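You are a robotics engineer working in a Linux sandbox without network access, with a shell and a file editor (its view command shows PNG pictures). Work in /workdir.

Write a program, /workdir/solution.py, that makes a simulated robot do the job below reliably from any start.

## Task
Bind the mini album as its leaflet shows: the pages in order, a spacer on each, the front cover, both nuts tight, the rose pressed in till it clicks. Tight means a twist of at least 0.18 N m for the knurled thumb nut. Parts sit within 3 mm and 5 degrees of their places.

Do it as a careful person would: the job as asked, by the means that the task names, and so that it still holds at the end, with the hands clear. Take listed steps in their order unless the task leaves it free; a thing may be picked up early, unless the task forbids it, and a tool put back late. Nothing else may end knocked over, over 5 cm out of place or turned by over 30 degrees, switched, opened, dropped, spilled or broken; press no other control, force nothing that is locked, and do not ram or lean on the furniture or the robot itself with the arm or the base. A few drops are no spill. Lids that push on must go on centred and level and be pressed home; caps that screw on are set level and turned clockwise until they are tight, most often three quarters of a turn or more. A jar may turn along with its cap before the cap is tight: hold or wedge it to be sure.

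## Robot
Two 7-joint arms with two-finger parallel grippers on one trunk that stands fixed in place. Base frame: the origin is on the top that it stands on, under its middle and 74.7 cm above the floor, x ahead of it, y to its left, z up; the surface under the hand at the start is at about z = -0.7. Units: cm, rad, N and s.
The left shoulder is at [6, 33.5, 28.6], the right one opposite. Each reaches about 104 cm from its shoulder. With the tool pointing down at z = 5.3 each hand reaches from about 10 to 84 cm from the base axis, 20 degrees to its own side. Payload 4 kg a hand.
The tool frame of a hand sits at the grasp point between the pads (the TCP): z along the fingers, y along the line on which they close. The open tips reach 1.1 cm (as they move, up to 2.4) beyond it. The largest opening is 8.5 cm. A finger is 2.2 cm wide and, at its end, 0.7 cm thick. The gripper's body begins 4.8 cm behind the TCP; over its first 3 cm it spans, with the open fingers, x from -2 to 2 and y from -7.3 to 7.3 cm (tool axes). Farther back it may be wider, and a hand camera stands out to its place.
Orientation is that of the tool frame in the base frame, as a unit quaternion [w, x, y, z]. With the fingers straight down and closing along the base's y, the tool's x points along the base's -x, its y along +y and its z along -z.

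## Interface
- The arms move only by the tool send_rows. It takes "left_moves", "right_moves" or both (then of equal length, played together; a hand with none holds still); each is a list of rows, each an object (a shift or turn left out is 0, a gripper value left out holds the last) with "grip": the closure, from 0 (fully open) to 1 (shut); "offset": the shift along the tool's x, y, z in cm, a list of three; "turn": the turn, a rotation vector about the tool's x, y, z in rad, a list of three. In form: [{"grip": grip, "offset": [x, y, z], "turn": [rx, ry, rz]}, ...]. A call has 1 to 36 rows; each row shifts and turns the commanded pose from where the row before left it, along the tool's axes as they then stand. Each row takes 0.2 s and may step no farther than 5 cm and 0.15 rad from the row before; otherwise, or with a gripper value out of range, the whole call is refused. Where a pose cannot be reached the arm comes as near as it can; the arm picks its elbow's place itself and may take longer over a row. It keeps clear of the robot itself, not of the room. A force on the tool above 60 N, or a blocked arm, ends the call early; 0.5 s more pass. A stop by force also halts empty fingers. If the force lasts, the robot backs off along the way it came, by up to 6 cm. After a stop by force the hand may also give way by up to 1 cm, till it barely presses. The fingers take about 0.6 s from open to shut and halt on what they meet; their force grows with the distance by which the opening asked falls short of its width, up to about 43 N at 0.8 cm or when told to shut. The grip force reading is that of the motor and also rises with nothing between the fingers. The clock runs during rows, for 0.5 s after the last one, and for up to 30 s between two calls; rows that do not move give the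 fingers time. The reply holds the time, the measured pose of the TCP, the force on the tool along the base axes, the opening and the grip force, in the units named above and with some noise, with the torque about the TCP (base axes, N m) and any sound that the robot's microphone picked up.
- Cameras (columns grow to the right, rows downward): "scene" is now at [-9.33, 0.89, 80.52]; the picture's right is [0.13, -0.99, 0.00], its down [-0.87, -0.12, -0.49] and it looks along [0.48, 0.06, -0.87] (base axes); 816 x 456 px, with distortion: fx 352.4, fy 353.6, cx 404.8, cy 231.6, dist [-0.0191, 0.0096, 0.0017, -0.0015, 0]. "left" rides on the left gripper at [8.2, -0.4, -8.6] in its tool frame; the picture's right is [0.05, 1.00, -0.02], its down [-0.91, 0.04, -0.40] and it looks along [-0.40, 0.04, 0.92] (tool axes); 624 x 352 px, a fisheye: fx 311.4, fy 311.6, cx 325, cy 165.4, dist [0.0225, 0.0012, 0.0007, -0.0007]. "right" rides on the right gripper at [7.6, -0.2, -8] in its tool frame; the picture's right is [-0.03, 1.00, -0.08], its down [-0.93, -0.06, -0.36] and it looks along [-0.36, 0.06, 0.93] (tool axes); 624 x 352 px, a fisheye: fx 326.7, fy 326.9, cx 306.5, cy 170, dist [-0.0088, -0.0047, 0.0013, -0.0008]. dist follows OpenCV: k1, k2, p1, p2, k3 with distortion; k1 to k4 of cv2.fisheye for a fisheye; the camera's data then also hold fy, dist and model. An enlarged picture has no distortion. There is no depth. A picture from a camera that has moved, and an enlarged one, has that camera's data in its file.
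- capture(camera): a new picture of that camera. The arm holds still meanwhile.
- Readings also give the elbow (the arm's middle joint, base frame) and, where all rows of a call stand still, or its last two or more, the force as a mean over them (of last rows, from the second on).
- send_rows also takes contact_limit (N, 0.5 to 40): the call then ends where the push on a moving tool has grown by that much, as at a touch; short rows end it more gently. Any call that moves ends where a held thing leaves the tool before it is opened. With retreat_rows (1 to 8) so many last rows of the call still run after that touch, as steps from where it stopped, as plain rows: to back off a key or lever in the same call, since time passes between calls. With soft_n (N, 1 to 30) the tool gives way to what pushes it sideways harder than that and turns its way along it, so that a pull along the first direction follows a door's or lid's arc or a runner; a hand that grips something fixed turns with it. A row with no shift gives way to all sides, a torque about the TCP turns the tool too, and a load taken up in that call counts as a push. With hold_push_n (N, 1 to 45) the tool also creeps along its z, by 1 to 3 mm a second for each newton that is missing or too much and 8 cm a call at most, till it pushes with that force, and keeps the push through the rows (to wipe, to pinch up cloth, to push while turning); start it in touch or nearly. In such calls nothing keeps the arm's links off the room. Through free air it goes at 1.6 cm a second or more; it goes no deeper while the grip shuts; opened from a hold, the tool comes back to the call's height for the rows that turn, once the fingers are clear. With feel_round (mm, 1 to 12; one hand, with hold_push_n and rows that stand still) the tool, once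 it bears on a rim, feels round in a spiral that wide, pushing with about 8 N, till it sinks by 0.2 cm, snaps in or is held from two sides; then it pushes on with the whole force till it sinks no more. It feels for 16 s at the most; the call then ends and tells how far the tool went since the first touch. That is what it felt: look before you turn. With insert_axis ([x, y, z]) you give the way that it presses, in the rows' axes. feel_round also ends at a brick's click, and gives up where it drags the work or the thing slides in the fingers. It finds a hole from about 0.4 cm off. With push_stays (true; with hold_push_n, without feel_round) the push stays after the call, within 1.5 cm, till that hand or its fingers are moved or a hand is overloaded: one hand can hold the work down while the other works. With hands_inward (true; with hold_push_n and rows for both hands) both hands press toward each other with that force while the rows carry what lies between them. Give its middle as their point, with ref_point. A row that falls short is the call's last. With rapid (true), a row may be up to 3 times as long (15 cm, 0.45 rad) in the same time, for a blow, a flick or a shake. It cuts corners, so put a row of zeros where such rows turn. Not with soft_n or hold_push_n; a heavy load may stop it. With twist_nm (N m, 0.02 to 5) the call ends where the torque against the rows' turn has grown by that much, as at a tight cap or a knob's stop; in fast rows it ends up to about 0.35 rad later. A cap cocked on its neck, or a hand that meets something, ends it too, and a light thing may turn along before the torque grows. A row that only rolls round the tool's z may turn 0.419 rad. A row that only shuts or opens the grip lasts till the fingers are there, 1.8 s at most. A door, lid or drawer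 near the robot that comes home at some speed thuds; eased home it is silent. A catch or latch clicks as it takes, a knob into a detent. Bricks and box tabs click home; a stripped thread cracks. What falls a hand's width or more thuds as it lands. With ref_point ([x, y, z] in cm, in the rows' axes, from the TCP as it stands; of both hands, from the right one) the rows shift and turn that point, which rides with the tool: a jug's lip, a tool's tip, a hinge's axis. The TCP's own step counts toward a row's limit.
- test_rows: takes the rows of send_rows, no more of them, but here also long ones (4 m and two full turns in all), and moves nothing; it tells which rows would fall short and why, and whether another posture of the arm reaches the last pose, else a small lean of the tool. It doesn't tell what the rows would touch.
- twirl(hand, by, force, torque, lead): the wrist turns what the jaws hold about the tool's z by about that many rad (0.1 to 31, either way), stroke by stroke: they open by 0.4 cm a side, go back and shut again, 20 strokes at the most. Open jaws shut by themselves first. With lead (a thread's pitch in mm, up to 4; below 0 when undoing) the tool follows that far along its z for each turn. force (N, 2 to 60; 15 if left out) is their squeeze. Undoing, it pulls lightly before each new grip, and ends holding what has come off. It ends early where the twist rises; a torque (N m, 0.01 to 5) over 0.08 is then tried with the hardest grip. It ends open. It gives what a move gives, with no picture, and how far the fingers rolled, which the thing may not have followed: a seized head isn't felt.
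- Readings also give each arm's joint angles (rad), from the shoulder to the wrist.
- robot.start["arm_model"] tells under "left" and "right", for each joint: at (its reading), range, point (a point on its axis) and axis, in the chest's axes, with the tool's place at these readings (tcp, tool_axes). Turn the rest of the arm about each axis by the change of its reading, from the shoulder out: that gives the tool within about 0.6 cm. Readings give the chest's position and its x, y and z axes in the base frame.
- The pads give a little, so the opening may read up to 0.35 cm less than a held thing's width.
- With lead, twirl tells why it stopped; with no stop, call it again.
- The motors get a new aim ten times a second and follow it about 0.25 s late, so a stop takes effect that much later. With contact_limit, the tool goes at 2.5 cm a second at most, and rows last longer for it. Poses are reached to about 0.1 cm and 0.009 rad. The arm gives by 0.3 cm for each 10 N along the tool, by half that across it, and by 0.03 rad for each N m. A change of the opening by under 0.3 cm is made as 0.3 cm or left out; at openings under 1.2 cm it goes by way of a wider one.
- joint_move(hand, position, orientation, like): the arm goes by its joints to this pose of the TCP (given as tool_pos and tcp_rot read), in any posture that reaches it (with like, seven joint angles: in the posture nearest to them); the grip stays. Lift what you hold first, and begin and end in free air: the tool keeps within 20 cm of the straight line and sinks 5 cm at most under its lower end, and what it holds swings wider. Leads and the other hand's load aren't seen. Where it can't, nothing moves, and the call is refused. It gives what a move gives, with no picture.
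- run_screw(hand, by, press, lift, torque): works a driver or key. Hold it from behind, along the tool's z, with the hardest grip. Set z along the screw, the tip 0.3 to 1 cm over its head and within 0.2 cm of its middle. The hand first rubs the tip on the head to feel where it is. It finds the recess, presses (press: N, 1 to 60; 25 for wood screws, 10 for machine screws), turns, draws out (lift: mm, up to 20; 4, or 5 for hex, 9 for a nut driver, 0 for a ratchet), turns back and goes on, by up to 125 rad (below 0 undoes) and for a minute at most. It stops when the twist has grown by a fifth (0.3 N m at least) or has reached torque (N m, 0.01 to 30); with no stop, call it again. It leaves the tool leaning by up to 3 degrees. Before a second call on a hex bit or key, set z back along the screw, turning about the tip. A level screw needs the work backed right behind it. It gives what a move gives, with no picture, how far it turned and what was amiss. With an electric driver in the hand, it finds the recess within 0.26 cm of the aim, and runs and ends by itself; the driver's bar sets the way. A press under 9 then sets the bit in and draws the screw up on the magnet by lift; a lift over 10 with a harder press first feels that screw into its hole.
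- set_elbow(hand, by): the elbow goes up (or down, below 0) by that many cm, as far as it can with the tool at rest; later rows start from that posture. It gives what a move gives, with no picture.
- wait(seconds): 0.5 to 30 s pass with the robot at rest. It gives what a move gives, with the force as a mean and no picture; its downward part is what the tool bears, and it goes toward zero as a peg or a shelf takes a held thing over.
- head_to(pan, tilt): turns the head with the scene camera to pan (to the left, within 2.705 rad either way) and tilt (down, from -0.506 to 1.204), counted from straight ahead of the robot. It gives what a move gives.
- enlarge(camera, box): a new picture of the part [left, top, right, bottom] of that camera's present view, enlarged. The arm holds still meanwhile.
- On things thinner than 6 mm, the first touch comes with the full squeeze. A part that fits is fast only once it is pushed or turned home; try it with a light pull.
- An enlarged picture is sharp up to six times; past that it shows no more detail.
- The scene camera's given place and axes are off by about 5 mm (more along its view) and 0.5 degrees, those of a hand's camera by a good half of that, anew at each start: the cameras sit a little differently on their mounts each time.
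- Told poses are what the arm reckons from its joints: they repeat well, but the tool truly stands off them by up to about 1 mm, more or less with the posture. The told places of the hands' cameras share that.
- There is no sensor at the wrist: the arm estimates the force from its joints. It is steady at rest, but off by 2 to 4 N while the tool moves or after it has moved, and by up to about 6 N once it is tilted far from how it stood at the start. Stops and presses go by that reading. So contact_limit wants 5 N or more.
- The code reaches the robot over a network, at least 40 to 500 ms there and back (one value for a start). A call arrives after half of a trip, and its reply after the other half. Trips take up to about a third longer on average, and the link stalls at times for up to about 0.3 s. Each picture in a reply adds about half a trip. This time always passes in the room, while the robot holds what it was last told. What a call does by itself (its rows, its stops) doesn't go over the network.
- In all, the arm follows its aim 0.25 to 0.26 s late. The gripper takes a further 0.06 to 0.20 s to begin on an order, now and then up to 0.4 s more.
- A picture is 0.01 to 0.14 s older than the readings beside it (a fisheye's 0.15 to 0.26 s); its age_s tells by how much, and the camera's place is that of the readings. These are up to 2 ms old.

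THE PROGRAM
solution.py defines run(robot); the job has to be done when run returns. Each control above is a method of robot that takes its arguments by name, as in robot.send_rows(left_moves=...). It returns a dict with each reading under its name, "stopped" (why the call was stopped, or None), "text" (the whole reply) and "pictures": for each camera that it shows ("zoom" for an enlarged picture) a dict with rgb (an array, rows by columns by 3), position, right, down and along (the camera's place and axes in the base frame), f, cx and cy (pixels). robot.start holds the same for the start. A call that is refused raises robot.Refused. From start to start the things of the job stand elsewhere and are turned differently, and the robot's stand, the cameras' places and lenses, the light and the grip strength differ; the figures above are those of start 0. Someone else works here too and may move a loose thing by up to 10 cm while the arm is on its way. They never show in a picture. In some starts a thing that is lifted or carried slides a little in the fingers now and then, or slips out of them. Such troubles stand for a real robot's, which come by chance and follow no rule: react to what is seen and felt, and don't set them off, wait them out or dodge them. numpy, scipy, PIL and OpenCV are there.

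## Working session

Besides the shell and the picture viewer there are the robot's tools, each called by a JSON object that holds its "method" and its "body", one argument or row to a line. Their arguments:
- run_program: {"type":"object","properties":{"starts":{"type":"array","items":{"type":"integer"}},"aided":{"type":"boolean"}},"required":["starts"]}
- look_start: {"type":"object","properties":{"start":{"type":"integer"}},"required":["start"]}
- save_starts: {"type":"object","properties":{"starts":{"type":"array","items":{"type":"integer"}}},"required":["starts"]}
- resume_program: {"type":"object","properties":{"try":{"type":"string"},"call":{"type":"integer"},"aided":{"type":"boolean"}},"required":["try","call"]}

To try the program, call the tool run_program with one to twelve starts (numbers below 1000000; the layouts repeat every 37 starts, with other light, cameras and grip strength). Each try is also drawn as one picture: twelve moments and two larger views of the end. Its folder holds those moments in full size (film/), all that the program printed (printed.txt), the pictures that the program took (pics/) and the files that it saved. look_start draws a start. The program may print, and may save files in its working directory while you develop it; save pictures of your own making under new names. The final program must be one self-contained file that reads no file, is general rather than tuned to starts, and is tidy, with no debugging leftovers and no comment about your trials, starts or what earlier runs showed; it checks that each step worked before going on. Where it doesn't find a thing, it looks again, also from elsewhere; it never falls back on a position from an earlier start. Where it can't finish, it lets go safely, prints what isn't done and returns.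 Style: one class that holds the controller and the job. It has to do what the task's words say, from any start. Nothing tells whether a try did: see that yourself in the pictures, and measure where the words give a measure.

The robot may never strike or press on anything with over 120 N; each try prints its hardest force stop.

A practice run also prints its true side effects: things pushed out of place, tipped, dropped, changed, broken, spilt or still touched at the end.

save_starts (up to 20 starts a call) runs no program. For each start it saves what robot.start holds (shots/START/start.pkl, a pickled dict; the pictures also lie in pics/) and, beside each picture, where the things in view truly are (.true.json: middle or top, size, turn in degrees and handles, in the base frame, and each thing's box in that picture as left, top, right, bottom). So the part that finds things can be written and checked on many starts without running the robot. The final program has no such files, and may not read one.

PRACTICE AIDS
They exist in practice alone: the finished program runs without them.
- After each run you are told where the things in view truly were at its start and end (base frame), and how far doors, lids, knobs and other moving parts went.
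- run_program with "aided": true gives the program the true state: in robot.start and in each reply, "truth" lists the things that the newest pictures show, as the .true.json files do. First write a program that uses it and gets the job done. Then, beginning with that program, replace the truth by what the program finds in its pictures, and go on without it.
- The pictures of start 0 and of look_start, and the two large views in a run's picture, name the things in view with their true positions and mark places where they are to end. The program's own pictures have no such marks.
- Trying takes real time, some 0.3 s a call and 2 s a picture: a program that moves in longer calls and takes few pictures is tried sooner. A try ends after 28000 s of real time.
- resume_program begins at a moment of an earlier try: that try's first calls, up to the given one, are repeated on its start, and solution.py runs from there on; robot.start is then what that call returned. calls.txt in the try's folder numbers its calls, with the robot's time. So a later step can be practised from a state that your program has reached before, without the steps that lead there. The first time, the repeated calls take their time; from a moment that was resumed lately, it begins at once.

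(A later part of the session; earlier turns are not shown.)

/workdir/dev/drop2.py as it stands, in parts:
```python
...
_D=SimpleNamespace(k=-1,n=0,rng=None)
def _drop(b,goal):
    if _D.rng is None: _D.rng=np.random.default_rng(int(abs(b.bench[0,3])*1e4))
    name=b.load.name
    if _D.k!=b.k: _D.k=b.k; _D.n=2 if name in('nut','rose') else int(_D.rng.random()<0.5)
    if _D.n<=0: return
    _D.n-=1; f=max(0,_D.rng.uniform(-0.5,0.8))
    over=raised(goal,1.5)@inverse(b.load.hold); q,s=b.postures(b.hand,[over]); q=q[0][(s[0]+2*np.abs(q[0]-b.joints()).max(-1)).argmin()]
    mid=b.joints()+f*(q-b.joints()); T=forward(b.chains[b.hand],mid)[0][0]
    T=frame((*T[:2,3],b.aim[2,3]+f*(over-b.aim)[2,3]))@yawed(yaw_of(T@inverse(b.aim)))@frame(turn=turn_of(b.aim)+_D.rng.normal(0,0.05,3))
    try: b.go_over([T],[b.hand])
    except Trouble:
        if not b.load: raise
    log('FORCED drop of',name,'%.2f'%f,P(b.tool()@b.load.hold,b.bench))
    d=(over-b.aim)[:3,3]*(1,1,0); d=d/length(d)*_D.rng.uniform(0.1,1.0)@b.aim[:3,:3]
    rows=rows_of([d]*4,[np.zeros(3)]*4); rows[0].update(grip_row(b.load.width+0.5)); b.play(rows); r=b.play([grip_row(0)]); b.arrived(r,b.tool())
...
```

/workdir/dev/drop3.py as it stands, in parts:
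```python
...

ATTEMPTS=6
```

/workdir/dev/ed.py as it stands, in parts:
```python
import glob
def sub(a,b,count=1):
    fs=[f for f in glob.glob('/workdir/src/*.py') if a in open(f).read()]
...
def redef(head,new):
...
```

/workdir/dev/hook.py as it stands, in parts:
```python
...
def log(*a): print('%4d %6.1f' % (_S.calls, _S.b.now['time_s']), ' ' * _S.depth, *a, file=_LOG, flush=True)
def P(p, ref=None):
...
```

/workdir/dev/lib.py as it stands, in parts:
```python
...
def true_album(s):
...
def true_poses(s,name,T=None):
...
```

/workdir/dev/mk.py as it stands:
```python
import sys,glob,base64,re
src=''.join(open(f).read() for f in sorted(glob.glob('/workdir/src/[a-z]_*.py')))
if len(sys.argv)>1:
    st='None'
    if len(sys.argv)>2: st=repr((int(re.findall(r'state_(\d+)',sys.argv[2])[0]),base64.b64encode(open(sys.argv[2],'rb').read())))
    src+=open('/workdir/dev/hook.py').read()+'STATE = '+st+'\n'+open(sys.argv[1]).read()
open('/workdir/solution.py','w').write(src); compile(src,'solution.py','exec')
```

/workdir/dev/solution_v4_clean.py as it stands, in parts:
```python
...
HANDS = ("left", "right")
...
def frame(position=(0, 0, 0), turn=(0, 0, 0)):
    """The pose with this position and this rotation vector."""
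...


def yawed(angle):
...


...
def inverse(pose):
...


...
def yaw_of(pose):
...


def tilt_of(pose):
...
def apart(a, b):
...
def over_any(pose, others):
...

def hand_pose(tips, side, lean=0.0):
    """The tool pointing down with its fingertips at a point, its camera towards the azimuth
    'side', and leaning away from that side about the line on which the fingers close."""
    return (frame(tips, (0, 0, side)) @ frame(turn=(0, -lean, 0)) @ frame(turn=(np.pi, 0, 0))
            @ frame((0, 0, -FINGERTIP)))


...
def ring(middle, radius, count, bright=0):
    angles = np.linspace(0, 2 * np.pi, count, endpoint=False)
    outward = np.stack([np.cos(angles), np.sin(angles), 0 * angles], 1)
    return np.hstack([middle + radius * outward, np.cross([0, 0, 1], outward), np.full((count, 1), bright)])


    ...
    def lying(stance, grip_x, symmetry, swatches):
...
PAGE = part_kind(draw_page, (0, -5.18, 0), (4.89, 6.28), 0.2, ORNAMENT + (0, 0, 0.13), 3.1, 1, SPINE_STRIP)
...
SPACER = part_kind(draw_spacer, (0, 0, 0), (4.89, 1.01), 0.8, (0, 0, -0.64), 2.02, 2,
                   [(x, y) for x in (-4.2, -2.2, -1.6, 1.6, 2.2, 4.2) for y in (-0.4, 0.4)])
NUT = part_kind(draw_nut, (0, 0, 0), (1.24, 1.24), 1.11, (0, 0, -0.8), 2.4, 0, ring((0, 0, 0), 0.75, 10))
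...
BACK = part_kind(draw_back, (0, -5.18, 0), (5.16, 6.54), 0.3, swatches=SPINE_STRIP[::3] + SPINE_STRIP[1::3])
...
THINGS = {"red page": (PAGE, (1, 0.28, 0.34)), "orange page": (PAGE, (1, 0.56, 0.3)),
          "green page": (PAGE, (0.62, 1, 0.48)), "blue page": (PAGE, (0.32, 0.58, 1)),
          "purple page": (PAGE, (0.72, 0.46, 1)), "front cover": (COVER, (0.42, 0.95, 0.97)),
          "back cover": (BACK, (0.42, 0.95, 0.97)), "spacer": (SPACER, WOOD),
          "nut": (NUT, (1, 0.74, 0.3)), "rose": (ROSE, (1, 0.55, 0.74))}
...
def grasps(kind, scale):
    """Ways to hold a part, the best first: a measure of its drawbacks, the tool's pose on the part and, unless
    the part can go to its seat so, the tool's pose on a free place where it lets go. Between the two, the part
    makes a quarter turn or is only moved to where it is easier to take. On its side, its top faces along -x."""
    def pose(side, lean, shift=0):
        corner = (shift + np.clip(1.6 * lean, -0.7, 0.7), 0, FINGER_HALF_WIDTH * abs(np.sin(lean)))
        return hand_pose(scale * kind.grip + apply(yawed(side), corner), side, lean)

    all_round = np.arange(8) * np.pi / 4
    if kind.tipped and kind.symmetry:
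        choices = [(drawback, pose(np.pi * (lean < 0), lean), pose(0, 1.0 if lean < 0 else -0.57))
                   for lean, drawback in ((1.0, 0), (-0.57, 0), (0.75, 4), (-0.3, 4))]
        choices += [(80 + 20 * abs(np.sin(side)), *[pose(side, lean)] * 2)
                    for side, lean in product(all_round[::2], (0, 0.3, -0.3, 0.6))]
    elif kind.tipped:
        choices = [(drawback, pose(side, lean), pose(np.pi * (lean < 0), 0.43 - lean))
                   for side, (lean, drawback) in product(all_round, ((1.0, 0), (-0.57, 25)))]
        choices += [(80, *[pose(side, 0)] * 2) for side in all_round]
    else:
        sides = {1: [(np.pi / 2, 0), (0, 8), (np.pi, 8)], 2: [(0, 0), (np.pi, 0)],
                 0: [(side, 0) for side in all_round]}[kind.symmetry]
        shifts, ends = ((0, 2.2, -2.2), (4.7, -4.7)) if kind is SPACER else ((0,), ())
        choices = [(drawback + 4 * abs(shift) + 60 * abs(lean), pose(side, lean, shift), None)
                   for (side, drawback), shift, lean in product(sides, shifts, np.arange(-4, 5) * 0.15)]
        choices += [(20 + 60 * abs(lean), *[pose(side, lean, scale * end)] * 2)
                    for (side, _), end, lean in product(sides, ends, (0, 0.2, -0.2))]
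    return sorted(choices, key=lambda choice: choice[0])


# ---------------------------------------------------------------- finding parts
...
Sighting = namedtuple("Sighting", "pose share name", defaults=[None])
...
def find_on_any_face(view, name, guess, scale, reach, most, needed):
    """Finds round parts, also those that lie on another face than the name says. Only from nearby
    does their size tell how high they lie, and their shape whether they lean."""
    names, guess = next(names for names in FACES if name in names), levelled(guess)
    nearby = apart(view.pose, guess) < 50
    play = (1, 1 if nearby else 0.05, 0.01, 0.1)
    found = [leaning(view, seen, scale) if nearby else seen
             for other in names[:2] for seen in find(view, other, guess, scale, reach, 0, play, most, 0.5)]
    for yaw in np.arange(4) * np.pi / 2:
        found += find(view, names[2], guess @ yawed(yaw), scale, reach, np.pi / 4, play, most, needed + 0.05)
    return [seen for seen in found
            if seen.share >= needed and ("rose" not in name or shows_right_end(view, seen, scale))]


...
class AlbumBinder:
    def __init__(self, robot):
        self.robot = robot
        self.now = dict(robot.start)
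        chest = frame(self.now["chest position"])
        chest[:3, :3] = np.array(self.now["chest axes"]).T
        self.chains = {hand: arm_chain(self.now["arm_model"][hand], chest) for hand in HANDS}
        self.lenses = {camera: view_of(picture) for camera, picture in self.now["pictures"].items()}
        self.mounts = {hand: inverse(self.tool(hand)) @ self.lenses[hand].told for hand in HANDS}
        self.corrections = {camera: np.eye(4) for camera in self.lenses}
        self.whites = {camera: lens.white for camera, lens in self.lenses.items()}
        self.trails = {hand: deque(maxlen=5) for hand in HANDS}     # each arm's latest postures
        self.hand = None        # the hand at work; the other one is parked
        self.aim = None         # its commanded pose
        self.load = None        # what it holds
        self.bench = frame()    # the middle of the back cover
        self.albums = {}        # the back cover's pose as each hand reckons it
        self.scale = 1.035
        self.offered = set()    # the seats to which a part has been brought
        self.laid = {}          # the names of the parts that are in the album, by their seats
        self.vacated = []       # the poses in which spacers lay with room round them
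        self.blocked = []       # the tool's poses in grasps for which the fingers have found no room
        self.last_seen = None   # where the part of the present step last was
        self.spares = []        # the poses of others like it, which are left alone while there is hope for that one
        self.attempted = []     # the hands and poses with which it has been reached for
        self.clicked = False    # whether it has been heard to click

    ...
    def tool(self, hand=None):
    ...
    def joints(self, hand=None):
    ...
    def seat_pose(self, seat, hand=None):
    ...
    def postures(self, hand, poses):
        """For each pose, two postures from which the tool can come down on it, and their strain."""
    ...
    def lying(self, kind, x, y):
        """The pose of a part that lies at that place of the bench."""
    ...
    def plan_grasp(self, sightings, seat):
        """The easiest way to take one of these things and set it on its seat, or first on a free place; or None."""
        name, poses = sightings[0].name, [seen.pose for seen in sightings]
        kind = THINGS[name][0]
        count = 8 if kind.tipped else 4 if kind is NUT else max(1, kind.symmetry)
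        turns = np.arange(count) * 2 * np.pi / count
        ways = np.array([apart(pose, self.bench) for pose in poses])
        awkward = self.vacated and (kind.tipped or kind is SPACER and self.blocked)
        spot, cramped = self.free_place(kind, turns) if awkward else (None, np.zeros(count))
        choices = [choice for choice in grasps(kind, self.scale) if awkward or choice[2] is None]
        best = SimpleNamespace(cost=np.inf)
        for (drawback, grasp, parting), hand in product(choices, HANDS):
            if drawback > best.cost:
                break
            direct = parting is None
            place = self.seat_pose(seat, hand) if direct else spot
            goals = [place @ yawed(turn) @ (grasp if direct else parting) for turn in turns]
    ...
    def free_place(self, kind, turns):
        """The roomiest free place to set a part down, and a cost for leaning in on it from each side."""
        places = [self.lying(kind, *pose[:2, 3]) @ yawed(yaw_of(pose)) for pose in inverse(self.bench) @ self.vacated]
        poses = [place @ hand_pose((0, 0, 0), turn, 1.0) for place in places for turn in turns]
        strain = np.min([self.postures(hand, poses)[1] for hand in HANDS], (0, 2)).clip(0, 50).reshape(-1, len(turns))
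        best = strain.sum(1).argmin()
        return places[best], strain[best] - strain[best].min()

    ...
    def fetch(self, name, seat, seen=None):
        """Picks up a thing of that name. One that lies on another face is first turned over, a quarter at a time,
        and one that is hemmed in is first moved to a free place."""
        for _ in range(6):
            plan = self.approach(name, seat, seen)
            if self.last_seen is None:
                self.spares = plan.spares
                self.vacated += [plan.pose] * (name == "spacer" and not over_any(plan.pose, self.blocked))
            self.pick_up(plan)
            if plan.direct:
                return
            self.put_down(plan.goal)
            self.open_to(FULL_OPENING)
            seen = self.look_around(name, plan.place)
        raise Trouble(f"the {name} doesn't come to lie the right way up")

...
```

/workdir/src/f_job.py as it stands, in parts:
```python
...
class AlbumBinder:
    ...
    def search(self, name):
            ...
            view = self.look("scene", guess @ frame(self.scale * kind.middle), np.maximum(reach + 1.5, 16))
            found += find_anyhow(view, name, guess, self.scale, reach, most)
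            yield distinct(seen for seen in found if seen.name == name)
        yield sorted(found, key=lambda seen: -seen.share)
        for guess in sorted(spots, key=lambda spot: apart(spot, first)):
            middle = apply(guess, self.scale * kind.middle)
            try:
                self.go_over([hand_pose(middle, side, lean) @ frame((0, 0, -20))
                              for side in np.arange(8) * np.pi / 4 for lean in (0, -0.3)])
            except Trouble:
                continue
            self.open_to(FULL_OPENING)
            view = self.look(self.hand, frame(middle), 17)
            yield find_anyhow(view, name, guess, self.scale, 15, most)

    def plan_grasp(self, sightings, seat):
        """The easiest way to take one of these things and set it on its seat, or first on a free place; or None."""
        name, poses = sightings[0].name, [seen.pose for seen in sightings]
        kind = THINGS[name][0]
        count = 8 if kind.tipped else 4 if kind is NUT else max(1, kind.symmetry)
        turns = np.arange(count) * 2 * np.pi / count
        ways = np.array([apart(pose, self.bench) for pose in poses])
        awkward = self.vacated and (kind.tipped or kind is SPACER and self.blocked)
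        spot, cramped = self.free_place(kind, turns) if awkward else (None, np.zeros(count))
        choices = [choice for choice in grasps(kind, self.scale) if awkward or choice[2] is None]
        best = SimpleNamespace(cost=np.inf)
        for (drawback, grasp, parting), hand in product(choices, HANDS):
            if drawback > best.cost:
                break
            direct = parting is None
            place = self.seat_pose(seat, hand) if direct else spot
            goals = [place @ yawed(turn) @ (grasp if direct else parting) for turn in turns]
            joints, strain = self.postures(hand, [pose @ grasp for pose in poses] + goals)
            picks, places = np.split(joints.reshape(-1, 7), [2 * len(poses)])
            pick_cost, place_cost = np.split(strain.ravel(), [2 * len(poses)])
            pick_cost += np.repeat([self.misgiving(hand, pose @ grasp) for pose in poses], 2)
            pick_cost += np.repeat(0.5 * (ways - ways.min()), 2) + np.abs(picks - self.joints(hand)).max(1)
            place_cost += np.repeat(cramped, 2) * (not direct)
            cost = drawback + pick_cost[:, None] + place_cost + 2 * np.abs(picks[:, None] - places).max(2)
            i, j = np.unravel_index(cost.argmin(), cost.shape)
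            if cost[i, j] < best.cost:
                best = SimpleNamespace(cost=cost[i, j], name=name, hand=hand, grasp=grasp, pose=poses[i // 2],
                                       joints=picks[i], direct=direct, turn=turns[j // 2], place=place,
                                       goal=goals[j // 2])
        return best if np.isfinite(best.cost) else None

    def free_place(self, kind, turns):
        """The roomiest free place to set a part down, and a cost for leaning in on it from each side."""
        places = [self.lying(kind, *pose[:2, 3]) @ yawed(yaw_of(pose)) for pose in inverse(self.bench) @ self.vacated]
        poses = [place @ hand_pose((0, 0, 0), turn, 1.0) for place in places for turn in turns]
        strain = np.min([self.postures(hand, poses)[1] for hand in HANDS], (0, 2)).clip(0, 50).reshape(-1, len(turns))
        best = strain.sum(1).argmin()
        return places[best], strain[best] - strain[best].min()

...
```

```bash
cd /workdir && python3 - <<'E'
exec(open('dev/ed.py').read())
sub('''                    for (side, _), end, lean in product(sides, ends, (0, 0.2, -0.2))]
''','''                    for (side, _), end, lean in product(sides, ends, (0, 0.2, -0.2))]
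        choices += [(80 + 20 * (lean < 0), *[pose(side, lean)] * 2)
                    for (side, _), lean in product(sides, (0.6, 0.8, -0.6)) if kind.card]
''')
sub('''        self.vacated = []       # the poses in which spacers lay with room round them
''','''        self.vacated = []       # the poses in which spacers lay with room round them
        self.racks = []         # the poses in which cards lay
''')
sub('''        awkward = self.vacated and (kind.tipped or kind is SPACER and self.blocked)
''','''        awkward = (self.racks and tilt_of(poses[0]) > 0.3 if kind.card
                   else self.vacated and (kind.tipped or kind is SPACER and self.blocked))
''')
sub('''        places = [self.lying(kind, *pose[:2, 3]) @ yawed(yaw_of(pose)) for pose in inverse(self.bench) @ self.vacated]
''','''        places = self.racks if kind.card else [self.lying(kind, *pose[:2, 3]) @ yawed(yaw_of(pose))
                                               for pose in inverse(self.bench) @ self.vacated]
''')
sub('''                self.vacated += [plan.pose] * (name == "spacer" and not over_any(plan.pose, self.blocked))
''','''                self.vacated += [plan.pose] * (name == "spacer" and not over_any(plan.pose, self.blocked))
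                self.racks += [plan.pose] * bool(THINGS[name][0].card)
''')
sub("and one that is hemmed in is first moved to a free place.","and one that is hemmed in or leans steeply is first moved to a free place.")
E
cat > dev/k12.py <<'E'
exec(open('/workdir/dev/k7.py').read().split('def work')[0])
def work(s):
    A,b.scale=true_album(s); b.albums=dict.fromkeys(HANDS,A); b.bench=b.seat_pose(BACK.middle); out=[]
    b.laid={(0,0,1):'x'}
    for racks in (['red page'],['red page','orange page'],['red page','orange page','green page']):
        b.racks=[true_poses(s,n)[0] for n in racks]; c=[]
        for mid,turn,yaw in (((5.6,6,4),(0,0.96,0),0),((5.1,4.5,4.1),(0,0.98,0),-0.4),((-5.6,6,4),(0,-0.96,0),0),((0,8.5,4),(-0.7,0,0),0),((0,2,4),(0.6,0,0),0)):
            p=b.bench@frame(mid,(0,0,yaw))@frame(turn=turn)@frame(-b.scale*PAGE.middle)
            r=b.plan_grasp([Sighting(p,1,'orange page')],np.array([0,0,1.2]))
            c.append('NONE' if r is None else '%.0f%s'%(r.cost,'d' if r.direct else 'm'))
        out.append(','.join(c))
    return '%d %s'%(s,' | '.join(out))
if __name__=='__main__':
    with Pool(2) as p: print('\n'.join(p.map(work,(1,4,9,13,21,24,28,35))))
E
OMP_NUM_THREADS=1 timeout 550 python3 dev/k12.py
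```

```text
1 88m,87m,25d,5d,23d | 87m,87m,25d,5d,23d | 87m,87m,25d,5d,23d
4 NONE,91m,41d,3d,4d | 86m,85m,41d,3d,4d | 86m,85m,41d,3d,4d
9 NONE,91m,24d,22d,3d | NONE,91m,24d,22d,3d | 87m,86m,24d,22d,3d
13 NONE,91m,25d,13d,4d | NONE,91m,25d,13d,4d | NONE,91m,25d,13d,4d
21 NONE,92m,32d,13d,4d | NONE,92m,32d,13d,4d | NONE,92m,32d,13d,4d
24 NONE,91m,28d,4d,4d | NONE,91m,28d,4d,4d | 86m,86m,28d,4d,4d
28 NONE,96m,31d,13d,4d | NONE,96m,31d,13d,4d | NONE,96m,31d,13d,4d
35 NONE,90m,18d,3d,4d | 86m,85m,18d,3d,4d | 86m,85m,18d,3d,4d
```

```bash
cd /workdir && cmp solution.py dev/solution_v4_clean.py && grep -c racks src/f_job.py && cat > dev/k13.py <<'E'
exec(open('/workdir/dev/k7.py').read().split('def work')[0])
for s in (9,21,24):
    A,b.scale=true_album(s); b.albums=dict.fromkeys(HANDS,A); b.bench=b.seat_pose(BACK.middle); b.laid={(0,0,1):'x'}
    p=b.bench@frame((5.6,6,4))@frame(turn=(0,0.96,0))@frame(-b.scale*PAGE.middle); R=[true_poses(s,n)[0] for n in ('red page','orange page')]
    print(s,b.bench[:2,3].round())
    for d,g,part in grasps(PAGE,b.scale):
        if part is None or abs(g[0,0])<0.1: continue
        print('  side %.1f lean %.1f'%(np.arctan2(g[1,0],g[0,0]),np.arcsin(g[2,0])),*[(h,b.postures(h,[T@g for T in [p,*R]])[1].min(1).round().tolist()) for h in HANDS])
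E
OMP_NUM_THREADS=1 python3 dev/k13.py
```

```text
4
9 [31. 12.]
  side 0.0 lean 0.6 ('left', [inf, inf, inf]) ('right', [inf, inf, inf])
  side 0.0 lean 0.8 ('left', [1.0, inf, inf]) ('right', [1.0, inf, inf])
  side 3.1 lean 0.6 ('left', [inf, 0.0, inf]) ('right', [inf, inf, inf])
  side 3.1 lean 0.8 ('left', [inf, inf, inf]) ('right', [inf, inf, inf])
  side 0.0 lean -0.6 ('left', [inf, 1.0, inf]) ('right', [inf, inf, inf])
  side 3.1 lean -0.6 ('left', [0.0, inf, inf]) ('right', [0.0, inf, inf])
21 [29.  9.]
  side 0.0 lean 0.6 ('left', [inf, inf, inf]) ('right', [inf, inf, inf])
  side 0.0 lean 0.8 ('left', [1.0, inf, inf]) ('right', [1.0, inf, inf])
  side 3.1 lean 0.6 ('left', [inf, 0.0, inf]) ('right', [inf, inf, inf])
  side 3.1 lean 0.8 ('left', [inf, inf, inf]) ('right', [inf, inf, inf])
  side 0.0 lean -0.6 ('left', [inf, 1.0, inf]) ('right', [inf, inf, inf])
  side 3.1 lean -0.6 ('left', [0.0, inf, inf]) ('right', [0.0, inf, inf])
24 [33.  4.]
  side 0.0 lean 0.6 ('left', [inf, inf, inf]) ('right', [inf, inf, 0.0])
  side 0.0 lean 0.8 ('left', [1.0, inf, inf]) ('right', [1.0, inf, inf])
  side 3.1 lean 0.6 ('left', [inf, 0.0, inf]) ('right', [inf, inf, inf])
  side 3.1 lean 0.8 ('left', [inf, inf, inf]) ('right', [inf, inf, inf])
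  side 0.0 lean -0.6 ('left', [inf, 1.0, inf]) ('right', [inf, inf, inf])
  side 3.1 lean -0.6 ('left', [0.0, inf, inf]) ('right', [0.0, inf, 1.0])
```

```bash
cd /workdir && python3 - <<'E'
exec(open('dev/ed.py').read())
sub('''def hand_pose(tips''','''def evenly_round(count):
    return np.arange(count) * 2 * np.pi / count


def hand_pose(tips''')
sub("    all_round = np.arange(8) * np.pi / 4\n","    all_round = evenly_round(8)\n")
sub("for yaw in np.arange(4) * np.pi / 2:","for yaw in evenly_round(4):")
sub("for side in np.arange(8) * np.pi / 4 for lean","for side in evenly_round(8) for lean")
sub("    angles = np.linspace(0, 2 * np.pi, count, endpoint=False)\n","    angles = evenly_round(count)\n")
sub('''        count = 8 if kind.tipped else 4 if kind is NUT else max(1, kind.symmetry)
        turns = np.arange(count) * 2 * np.pi / count
''','''        seat_turns = evenly_round(4 if kind is NUT else max(1, kind.symmetry))
''')
sub('''        spot, cramped = self.free_place(kind, turns) if awkward else (None, np.zeros(count))
''','''        aside = self.free_place(kind) if awkward else None
''')
sub('''            place = self.seat_pose(seat, hand) if direct else spot
''','''            place, turns, cramped = (self.seat_pose(seat, hand), seat_turns, 0 * seat_turns) if direct else aside
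''')
sub("            place_cost += np.repeat(cramped, 2) * (not direct)\n","            place_cost += np.repeat(cramped, 2)\n")
redef("def free_place(",'''
    def free_place(self, kind):
        """The roomiest free place to set a part down, the ways it may be turned there, and how cramped each is."""
        places = self.racks if kind.card else [self.lying(kind, *pose[:2, 3]) @ yawed(yaw_of(pose))
                                               for pose in inverse(self.bench) @ self.vacated]
        turns = evenly_round(8 if kind.tipped else 4 if kind.card else 2)
        poses = [place @ hand_pose(kind.middle, turn, 1.0) for place in places for turn in turns]
        strain = np.min([self.postures(hand, poses)[1] for hand in HANDS], (0, 2)).clip(0, 50).reshape(-1, len(turns))
        best = strain.sum(1).argmin()
        return places[best], turns, strain[best] - strain[best].min()
''')
sub('''            goals = [place @ yawed(turn) @ (grasp if direct else parting) for turn in turns]
''','''            ends = [place @ pivot @ yawed(turn) @ inverse(pivot) for turn in turns]
            goals = [end @ (grasp if direct else parting) for end in ends]
''')
sub('''        ways = np.array([apart(pose, self.bench) for pose in poses])
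''','''        pivot = frame(self.scale * kind.middle)
        ways = np.array([apart(pose, self.bench) for pose in poses])
''')
sub("turn=turns[j // 2], place=place,","turn=turns[j // 2], place=ends[j // 2],")
E
sed -n '/def plan_grasp/,/def misgiving/p' src/f_job.py; awk 'length>120' src/*.py; OMP_NUM_THREADS=1 timeout 550 python3 dev/k12.py
```

```text
    def plan_grasp(self, sightings, seat):
        """The easiest way to take one of these things and set it on its seat, or first on a free place; or None."""
        name, poses = sightings[0].name, [seen.pose for seen in sightings]
        kind = THINGS[name][0]
        seat_turns = evenly_round(4 if kind is NUT else max(1, kind.symmetry))
        pivot = frame(self.scale * kind.middle)
        ways = np.array([apart(pose, self.bench) for pose in poses])
        awkward = (self.racks and tilt_of(poses[0]) > 0.3 if kind.card
                   else self.vacated and (kind.tipped or kind is SPACER and self.blocked))
        aside = self.free_place(kind) if awkward else None
        choices = [choice for choice in grasps(kind, self.scale) if awkward or choice[2] is None]
        best = SimpleNamespace(cost=np.inf)
        for (drawback, grasp, parting), hand in product(choices, HANDS):
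            if drawback > best.cost:
                break
            direct = parting is None
            place, turns, cramped = (self.seat_pose(seat, hand), seat_turns, 0 * seat_turns) if direct else aside
            ends = [place @ pivot @ yawed(turn) @ inverse(pivot) for turn in turns]
            goals = [end @ (grasp if direct else parting) for end in ends]
            joints, strain = self.postures(hand, [pose @ grasp for pose in poses] + goals)
            picks, places = np.split(joints.reshape(-1, 7), [2 * len(poses)])
            pick_cost, place_cost = np.split(strain.ravel(), [2 * len(poses)])
            pick_cost += np.repeat([self.misgiving(hand, pose @ grasp) for pose in poses], 2)
            pick_cost += np.repeat(0.5 * (ways - ways.min()), 2) + np.abs(picks - self.joints(hand)).max(1)
            place_cost += np.repeat(cramped, 2)
            cost = drawback + pick_cost[:, None] + place_cost + 2 * np.abs(picks[:, None] - places).max(2)
            i, j = np.unravel_index(cost.argmin(), cost.shape)
            if cost[i, j] < best.cost:
                best = SimpleNamespace(cost=cost[i, j], name=name, hand=hand, grasp=grasp, pose=poses[i // 2],
                                       joints=picks[i], direct=direct, turn=turns[j // 2], place=ends[j // 2],
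                                       goal=goals[j // 2])
        return best if np.isfinite(best.cost) else None

    def free_place(self, kind):
        """The roomiest free place to set a part down, the ways it may be turned there, and how cramped each is."""
        places = self.racks if kind.card else [self.lying(kind, *pose[:2, 3]) @ yawed(yaw_of(pose))
                                               for pose in inverse(self.bench) @ self.vacated]
        turns = evenly_round(8 if kind.tipped else 4 if kind.card else 2)
        poses = [place @ hand_pose(kind.middle, turn, 1.0) for place in places for turn in turns]
        strain = np.min([self.postures(hand, poses)[1] for hand in HANDS], (0, 2)).clip(0, 50).reshape(-1, len(turns))
        best = strain.sum(1).argmin()
        return places[best], turns, strain[best] - strain[best].min()

    def misgiving(self, hand, tool):
1 85m,84m,25d,5d,23d | 86m,86m,25d,5d,23d | 86m,86m,25d,5d,23d
4 85m,84m,41d,3d,4d | 86m,86m,41d,3d,4d | 86m,86m,41d,3d,4d
9 86m,86m,24d,22d,3d | 86m,86m,24d,22d,3d | 86m,84m,24d,22d,3d
13 85m,86m,25d,13d,4d | 85m,86m,25d,13d,4d | 86m,84m,25d,13d,4d
21 86m,86m,32d,13d,4d | 86m,86m,32d,13d,4d | 85m,84m,32d,13d,4d
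24 85m,85m,28d,4d,4d | 85m,85m,28d,4d,4d | 86m,84m,28d,4d,4d
28 87m,87m,31d,13d,4d | 86m,86m,31d,13d,4d | 85m,84m,31d,13d,4d
35 85m,84m,18d,3d,4d | 86m,86m,18d,3d,4d | 86m,85m,18d,3d,4d
```

```bash
cd /workdir && python3 - <<'E'
s=open('/workdir/dev/drop2.py').read()
a="_D.n=2 if name in('nut','rose') else int(_D.rng.random()<0.5)"; assert a in s
s=s.replace(a,"_D.n=int(name=='orange page')")
s=s.replace("f=max(0,_D.rng.uniform(-0.5,0.8))","f=_D.rng.uniform(0.6,0.68)")
s+='''
ATTEMPTS=6
_sw=AlbumBinder.swing
def _swing(b,q,*a):
    q0=b.joints()
    try: return _sw(b,q,*a)
    except Trouble as t:
        if 'refused' in str(t): log('REFUSED',b.hand,q0,np.array(q),'load',b.load and b.load.name,P(b.tool(),b.bench))
        raise
AlbumBinder.swing=_swing
'''
open('/workdir/dev/drop4.py','w').write(s)
E
mkdir -p dev/src_bak11 && cp src/*.py dev/src_bak11/ && python3 dev/mk.py dev/drop4.py
```

```text
(no output)
```

{"method": "run_program", "body": {
  "starts": [183,186,173,244,245,246],
  "aided": true
}}

```text
start 183: the program ran to its end; ended at 1086 s after 677 calls; force stops 0; side effects: none; picture: runs/039_start183/film.png
truly, at the start (base frame, cm): red album page middle [24.4, 28.6, 1.2], turned -81.0 degrees; spine spacer middle [50.0, -34.2, 0.4], turned 110.0 degrees; orange album page middle [40.5, 14.1, 1.2], turned -81.0 degrees; spine spacer middle [50.4, -39.5, 0.4], turned -68.0 degrees; green album page middle [46.4, -23.8, 1.2], turned -81.0 degrees; spine spacer middle [48.6, -46.5, 0.4], turned 95.0 degrees; blue album page middle [38.0, 30.6, 1.2], turned -81.0 degrees; spine spacer middle [32.9, -39.1, 0.4], turned 100.0 degrees; purple album page middle [26.9, 12.0, 1.2], turned -81.0 degrees; spine spacer middle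 [34.2, -42.8, 0.4], turned -84.0 degrees; album front cover middle [34.5, -25.8, 1.3], turned -80.0 degrees; knurled thumb nut middle [36.1, -46.3, 0.5], turned -166.0 degrees; knurled thumb nut middle [32.2, -50.9, 0.5], turned 6.0 degrees; resin rose middle [45.3, 2.4, 0.9], turned -81.0 degrees; light box leaflet middle [66.3, -24.1, 13.2], turned -81.0 degrees; album leaflet middle [59.5, 20.4, 13.2], turned -81.0 degrees
truly, at the end (base frame, cm): red album page middle [34.7, -6.2, 0.8], turned -81.0 degrees; spine spacer middle [33.9, -0.8, 1.9], turned 98.0 degrees; orange album page middle [34.7, -6.2, 1.8], turned -82.0 degrees; spine spacer middle [33.9, -0.8, 4.0], turned 99.0 degrees; green album page middle [34.8, -6.2, 2.8], turned -82.0 degrees; spine spacer middle [33.9, -0.8, 5.1], turned 98.0 degrees; blue album page middle [34.8, -6.2, 3.9], turned -82.0 degrees; spine spacer middle [33.9, -0.7, 0.9], turned 99.0 degrees; purple album page middle [34.7, -6.2, 4.9], turned -82.0 degrees; spine spacer middle [33.9, -0.8, 3.0], turned -82.0 degrees; album front cover middle [34.8, -6.2, 6.1], turned -82.0 degrees; knurled thumb nut middle [30.5, -1.2, 6.5], turned 93.0 degrees; knurled thumb nut middle [37.3, -0.2, 6.5], turned -9.0 degrees; resin rose middle [34.2, -7.7, 7.0], turned -82.0 degrees
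Trying again: the orange page has slipped out of the fingers.

start 186: the program ran to its end; ended at 1592 s after 790 calls; force stops 0; side effects: none; picture: runs/039_start186/film.png
truly, at the start (base frame, cm): red album page middle [32.3, 15.4, 1.3], turned -102.0 degrees; spine spacer middle [31.9, -50.7, 0.4], turned 100.0 degrees; orange album page middle [42.0, -3.2, 1.2], turned -102.0 degrees; spine spacer middle [30.9, -55.8, 0.4], turned 78.0 degrees; green album page middle [34.3, -39.5, 1.3], turned -102.0 degrees; spine spacer middle [31.3, -59.9, 0.4], turned 81.0 degrees; blue album page middle [45.3, 12.6, 1.3], turned -102.0 degrees; spine spacer middle [19.5, -49.1, 0.4], turned 70.0 degrees; purple album page middle [28.9, -0.4, 1.3], turned -102.0 degrees; spine spacer middle [15.7, -53.0, 0.4], turned 70.0 degrees; album front cover middle [21.3, -36.7, 1.3], turned -102.0 degrees; knurled thumb nut middle [21.5, -57.9, 0.6], turned -34.0 degrees; knurled thumb nut middle [13.5, -56.6, 0.6], turned -37.0 degrees; resin rose middle [42.3, -15.4, 0.9], turned -102.0 degrees; album leaflet middle [61.8, -2.9, 13.1], turned -101.0 degrees; light box leaflet middle [53.0, -47.5, 13.1], turned -102.0 degrees
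truly, at the end (base frame, cm): red album page middle [29.8, -19.6, 0.8], turned -102.0 degrees; spine spacer middle [30.9, -14.4, 0.9], turned -102.0 degrees; orange album page middle [29.8, -19.6, 1.8], turned -103.0 degrees; spine spacer middle [31.0, -14.3, 1.9], turned 78.0 degrees; green album page middle [29.7, -19.5, 2.8], turned -102.0 degrees; spine spacer middle [30.9, -14.4, 2.9], turned -102.0 degrees; blue album page middle [29.8, -19.5, 3.8], turned -103.0 degrees; spine spacer middle [30.8, -14.4, 3.9], turned 77.0 degrees; purple album page middle [29.7, -19.6, 4.9], turned -103.0 degrees; spine spacer middle [30.9, -14.4, 5.0], turned 78.0 degrees; album front cover middle [29.8, -19.6, 6.0], turned -102.0 degrees; knurled thumb nut middle [27.6, -13.6, 6.3], turned -163.0 degrees; knurled thumb nut middle [34.1, -15.1, 6.3], turned 17.0 degrees; resin rose middle [28.8, -20.8, 6.8], turned -103.0 degrees
Trying again: the orange page has slipped out of the fingers.

start 173: the program ran to its end; ended at 1160 s after 712 calls; force stops 0; side effects: none; picture: runs/039_start173/film.png
truly, at the start (base frame, cm): red album page middle [22.2, 31.3, 1.4], turned -80.0 degrees; spine spacer middle [47.0, -30.6, 0.5], turned 99.0 degrees; orange album page middle [38.0, 18.0, 1.4], turned -80.0 degrees; spine spacer middle [47.6, -35.1, 0.5], turned 104.0 degrees; green album page middle [44.5, -17.8, 1.4], turned -80.0 degrees; spine spacer middle [48.4, -39.9, 0.5], turned 115.0 degrees; blue album page middle [35.1, 33.7, 1.4], turned -80.0 degrees; spine spacer middle [33.5, -32.1, 0.5], turned 99.0 degrees; purple album page middle [25.1, 15.7, 1.4], turned -80.0 degrees; spine spacer middle [33.2, -36.8, 0.5], turned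 93.0 degrees; album front cover middle [31.9, -19.6, 1.5], turned -81.0 degrees; knurled thumb nut middle [39.6, -39.9, 0.7], turned 44.0 degrees; knurled thumb nut middle [33.0, -41.0, 0.7], turned 61.0 degrees; resin rose middle [42.8, 7.1, 1.0], turned -80.0 degrees; album leaflet middle [55.0, 30.4, 12.4], turned -80.0 degrees; album work board middle [34.8, -1.1, 0.1], turned -80.0 degrees
truly, at the end (base frame, cm): red album page middle [32.9, -1.4, 0.9], turned -80.0 degrees; spine spacer middle [32.1, 3.7, 2.0], turned -80.0 degrees; orange album page middle [32.9, -1.4, 1.9], turned -80.0 degrees; spine spacer middle [32.1, 3.7, 4.0], turned -80.0 degrees; green album page middle [32.9, -1.4, 2.9], turned -80.0 degrees; spine spacer middle [32.1, 3.7, 5.0], turned 100.0 degrees; blue album page middle [33.0, -1.4, 3.9], turned -80.0 degrees; spine spacer middle [32.0, 3.7, 1.0], turned 100.0 degrees; purple album page middle [33.0, -1.5, 4.9], turned -80.0 degrees; spine spacer middle [32.1, 3.7, 3.0], turned 100.0 degrees; album front cover middle [33.0, -1.5, 6.0], turned -80.0 degrees; knurled thumb nut middle [28.8, 3.2, 6.3], turned 57.0 degrees; knurled thumb nut middle [35.3, 4.3, 6.3], turned 76.0 degrees; resin rose middle [32.5, -2.9, 6.9], turned -81.0 degrees
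Trying again: the orange page has slipped out of the fingers.

start 244: the program ran to its end; ended at 1086 s after 684 calls; force stops 0; side effects: none; picture: runs/039_start244/film.png
truly, at the start (base frame, cm): red album page middle [29.9, 44.9, 1.3], turned -93.0 degrees; spine spacer middle [39.3, -19.4, 0.5], turned 81.0 degrees; orange album page middle [42.5, 27.7, 1.3], turned -93.0 degrees; spine spacer middle [39.0, -25.7, 0.5], turned -103.0 degrees; green album page middle [40.3, -10.0, 1.3], turned -93.0 degrees; spine spacer middle [37.3, -31.8, 0.5], turned 110.0 degrees; blue album page middle [43.4, 44.1, 1.3], turned -93.0 degrees; spine spacer middle [27.3, -20.8, 0.5], turned -81.0 degrees; purple album page middle [29.0, 28.5, 1.3], turned -93.0 degrees; spine spacer middle [25.8, -26.1, 0.5], turned 87.0 degrees; album front cover middle [27.8, -9.4, 1.4], turned -98.0 degrees; knurled thumb nut middle [29.3, -33.4, 0.6], turned -167.0 degrees; knurled thumb nut middle [20.9, -30.6, 0.6], turned -95.0 degrees; resin rose middle [44.7, 15.4, 1.0], turned -93.0 degrees; light box leaflet middle [59.8, -14.8, 11.7], turned -93.0 degrees; album work board middle [34.6, 9.2, 0.1], turned -93.0 degrees
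truly, at the end (base frame, cm): red album page middle [32.7, 9.3, 0.9], turned -93.0 degrees; spine spacer middle [33.0, 14.8, 1.0], turned 87.0 degrees; orange album page middle [32.7, 9.3, 1.9], turned -93.0 degrees; spine spacer middle [33.1, 14.7, 4.1], turned -94.0 degrees; green album page middle [32.7, 9.3, 3.0], turned -94.0 degrees; spine spacer middle [33.1, 14.7, 5.1], turned 86.0 degrees; blue album page middle [32.7, 9.3, 4.0], turned -94.0 degrees; spine spacer middle [33.0, 14.8, 2.0], turned -94.0 degrees; purple album page middle [32.7, 9.3, 5.0], turned -94.0 degrees; spine spacer middle [33.0, 14.7, 3.1], turned 86.0 degrees; album front cover middle [32.7, 9.3, 6.2], turned -94.0 degrees; knurled thumb nut middle [36.4, 14.5, 6.5], turned 128.0 degrees; knurled thumb nut middle [29.7, 15.0, 6.5], turned -160.0 degrees; resin rose middle [31.9, 8.0, 7.0], turned -94.0 degrees
Trying again: the orange page has slipped out of the fingers.

start 245: the program ran to its end; ended at 1157 s after 703 calls; force stops 0; side effects: none; picture: runs/039_start245/film.png
truly, at the start (base frame, cm): red album page middle [26.3, 31.8, 1.1], turned -84.0 degrees; spine spacer middle [46.3, -31.9, 0.3], turned -95.0 degrees; orange album page middle [41.0, 17.2, 1.1], turned -84.0 degrees; spine spacer middle [46.3, -36.8, 0.3], turned 103.0 degrees; green album page middle [44.6, -19.3, 1.1], turned -84.0 degrees; spine spacer middle [47.6, -40.5, 0.3], turned -70.0 degrees; blue album page middle [39.4, 33.1, 1.1], turned -84.0 degrees; spine spacer middle [31.8, -32.3, 0.3], turned 95.0 degrees; purple album page middle [27.9, 15.9, 1.1], turned -84.0 degrees; spine spacer middle [34.1, -37.5, 0.3], turned 104.0 degrees; album front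 cover middle [31.7, -19.6, 1.2], turned -81.0 degrees; knurled thumb nut middle [36.4, -40.6, 0.4], turned 85.0 degrees; knurled thumb nut middle [26.9, -45.1, 0.4], turned 107.0 degrees; resin rose middle [45.0, 5.8, 0.8], turned -84.0 degrees; light box leaflet middle [64.9, -21.5, 11.9], turned -84.0 degrees; album leaflet middle [59.7, 22.5, 11.9], turned -83.0 degrees
truly, at the end (base frame, cm): red album page middle [34.3, -1.9, 0.7], turned -85.0 degrees; spine spacer middle [33.9, 3.4, 2.8], turned 95.0 degrees; orange album page middle [34.4, -1.9, 1.7], turned -85.0 degrees; spine spacer middle [33.8, 3.3, 3.8], turned -85.0 degrees; green album page middle [34.4, -1.9, 2.7], turned -85.0 degrees; spine spacer middle [33.9, 3.3, 4.8], turned 95.0 degrees; blue album page middle [34.3, -1.8, 3.7], turned -85.0 degrees; spine spacer middle [33.9, 3.3, 0.8], turned 95.0 degrees; purple album page middle [34.4, -1.9, 4.7], turned -85.0 degrees; spine spacer middle [33.9, 3.4, 1.8], turned 95.0 degrees; album front cover middle [34.4, -1.9, 5.8], turned -84.0 degrees; knurled thumb nut middle [30.6, 3.1, 6.1], turned -109.0 degrees; knurled thumb nut middle [37.1, 3.7, 6.1], turned -87.0 degrees; resin rose middle [33.7, -3.3, 6.7], turned -84.0 degrees
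Trying again: the orange page has slipped out of the fingers.

start 246: the program ran to its end; ended at 1328 s after 673 calls; force stops 0; side effects: none; picture: runs/039_start246/film.png
truly, at the start (base frame, cm): red album page middle [25.9, 43.3, 1.0], turned -87.0 degrees; spine spacer middle [40.8, -19.3, 0.2], turned 96.0 degrees; orange album page middle [39.9, 27.8, 1.0], turned -87.0 degrees; spine spacer middle [41.4, -26.5, 0.2], turned 82.0 degrees; green album page middle [41.6, -9.1, 1.0], turned -87.0 degrees; spine spacer middle [44.2, -30.7, 0.2], turned -103.0 degrees; blue album page middle [39.1, 43.9, 1.0], turned -87.0 degrees; spine spacer middle [28.8, -21.6, 0.2], turned 96.0 degrees; purple album page middle [26.6, 27.2, 1.0], turned -87.0 degrees; spine spacer middle [29.1, -26.3, 0.2], turned 93.0 degrees; album front cover middle [28.6, -8.6, 1.1], turned -89.0 degrees; knurled thumb nut middle [32.9, -30.7, 0.3], turned -126.0 degrees; knurled thumb nut middle [26.4, -32.8, 0.3], turned -95.0 degrees; resin rose middle [43.3, 16.1, 0.7], turned -87.0 degrees; light box leaflet middle [61.7, -12.2, 12.4], turned -87.0 degrees; album leaflet middle [59.6, 35.7, 12.4], turned -88.0 degrees
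truly, at the end (base frame, cm): red album page middle [32.2, 8.9, 0.6], turned -88.0 degrees; spine spacer middle [32.1, 14.3, 0.7], turned 92.0 degrees; orange album page middle [32.3, 8.9, 1.6], turned -88.0 degrees; spine spacer middle [32.0, 14.2, 3.7], turned 92.0 degrees; green album page middle [32.2, 8.9, 2.6], turned -88.0 degrees; spine spacer middle [32.1, 14.2, 4.7], turned -88.0 degrees; blue album page middle [32.3, 9.0, 3.6], turned -88.0 degrees; spine spacer middle [32.0, 14.2, 1.7], turned 92.0 degrees; purple album page middle [32.2, 8.9, 4.6], turned -88.0 degrees; spine spacer middle [32.0, 14.2, 2.7], turned 92.0 degrees; album front cover middle [32.3, 8.9, 5.7], turned -88.0 degrees; knurled thumb nut middle [28.7, 14.1, 6.0], turned 130.0 degrees; knurled thumb nut middle [35.3, 14.4, 6.0], turned 160.0 degrees; resin rose middle [31.6, 7.5, 6.6], turned -88.0 degrees
Trying again: joint_move was refused: it found no way there; nothing moved.
Trying again: the orange page has slipped out of the fingers.
```

```bash
cd /workdir && python3 dev/mk.py && wc -l solution.py && python3 -c "import ast;ast.parse(open('solution.py').read())" && grep -nE "truth|FORCED|open\(|pickle|imwrite|\.save\(" solution.py; diff <(cat src/[a-z]_*.py) solution.py && echo same; diff dev/solution_v4_clean.py solution.py; ls runs | tail -20
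```

```text
1547 solution.py
same
77a78,81
> def evenly_round(count):
>     return np.arange(count) * 2 * np.pi / count
> 
> 
288c292
<     angles = np.linspace(0, 2 * np.pi, count, endpoint=False)
---
>     angles = evenly_round(count)
446c450
<     all_round = np.arange(8) * np.pi / 4
---
>     all_round = evenly_round(8)
463a468,469
>         choices += [(80 + 20 * (lean < 0), *[pose(side, lean)] * 2)
>                     for (side, _), lean in product(sides, (0.6, 0.8, -0.6)) if kind.card]
612c618
<     for yaw in np.arange(4) * np.pi / 2:
---
>     for yaw in evenly_round(4):
776a783
>         self.racks = []         # the poses in which cards lay
1110c1117
<                               for side in np.arange(8) * np.pi / 4 for lean in (0, -0.3)])
---
>                               for side in evenly_round(8) for lean in (0, -0.3)])
1121,1122c1128,1129
<         count = 8 if kind.tipped else 4 if kind is NUT else max(1, kind.symmetry)
<         turns = np.arange(count) * 2 * np.pi / count
---
>         seat_turns = evenly_round(4 if kind is NUT else max(1, kind.symmetry))
>         pivot = frame(self.scale * kind.middle)
1124,1125c1131,1133
<         awkward = self.vacated and (kind.tipped or kind is SPACER and self.blocked)
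<         spot, cramped = self.free_place(kind, turns) if awkward else (None, np.zeros(count))
---
>         awkward = (self.racks and tilt_of(poses[0]) > 0.3 if kind.card
>                    else self.vacated and (kind.tipped or kind is SPACER and self.blocked))
>         aside = self.free_place(kind) if awkward else None
1132,1133c1140,1142
<             place = self.seat_pose(seat, hand) if direct else spot
<             goals = [place @ yawed(turn) @ (grasp if direct else parting) for turn in turns]
---
>             place, turns, cramped = (self.seat_pose(seat, hand), seat_turns, 0 * seat_turns) if direct else aside
>             ends = [place @ pivot @ yawed(turn) @ inverse(pivot) for turn in turns]
>             goals = [end @ (grasp if direct else parting) for end in ends]
1139c1148
<             place_cost += np.repeat(cramped, 2) * (not direct)
---
>             place_cost += np.repeat(cramped, 2)
1144c1153
<                                        joints=picks[i], direct=direct, turn=turns[j // 2], place=place,
---
>                                        joints=picks[i], direct=direct, turn=turns[j // 2], place=ends[j // 2],
1148,1151c1157,1162
<     def free_place(self, kind, turns):
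<         """The roomiest free place to set a part down, and a cost for leaning in on it from each side."""
<         places = [self.lying(kind, *pose[:2, 3]) @ yawed(yaw_of(pose)) for pose in inverse(self.bench) @ self.vacated]
<         poses = [place @ hand_pose((0, 0, 0), turn, 1.0) for place in places for turn in turns]
---
>     def free_place(self, kind):
>         """The roomiest free place to set a part down, the ways it may be turned there, and how cramped each is."""
>         places = self.racks if kind.card else [self.lying(kind, *pose[:2, 3]) @ yawed(yaw_of(pose))
>                                                for pose in inverse(self.bench) @ self.vacated]
>         turns = evenly_round(8 if kind.tipped else 4 if kind.card else 2)
>         poses = [place @ hand_pose(kind.middle, turn, 1.0) for place in places for turn in turns]
1154c1165
<         return places[best], strain[best] - strain[best].min()
---
>         return places[best], turns, strain[best] - strain[best].min()
1250c1261
<         and one that is hemmed in is first moved to a free place."""
---
>         and one that is hemmed in or leans steeply is first moved to a free place."""
1255a1267
>                 self.racks += [plan.pose] * bool(THINGS[name][0].card)
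037_start185
037_start186
038_start236
038_start237
038_start238
038_start239
038_start240
038_start241
038_start242
038_start243
038_start244
038_start245
038_start246
038_start247
039_start173
039_start183
039_start186
039_start244
039_start245
039_start246
```

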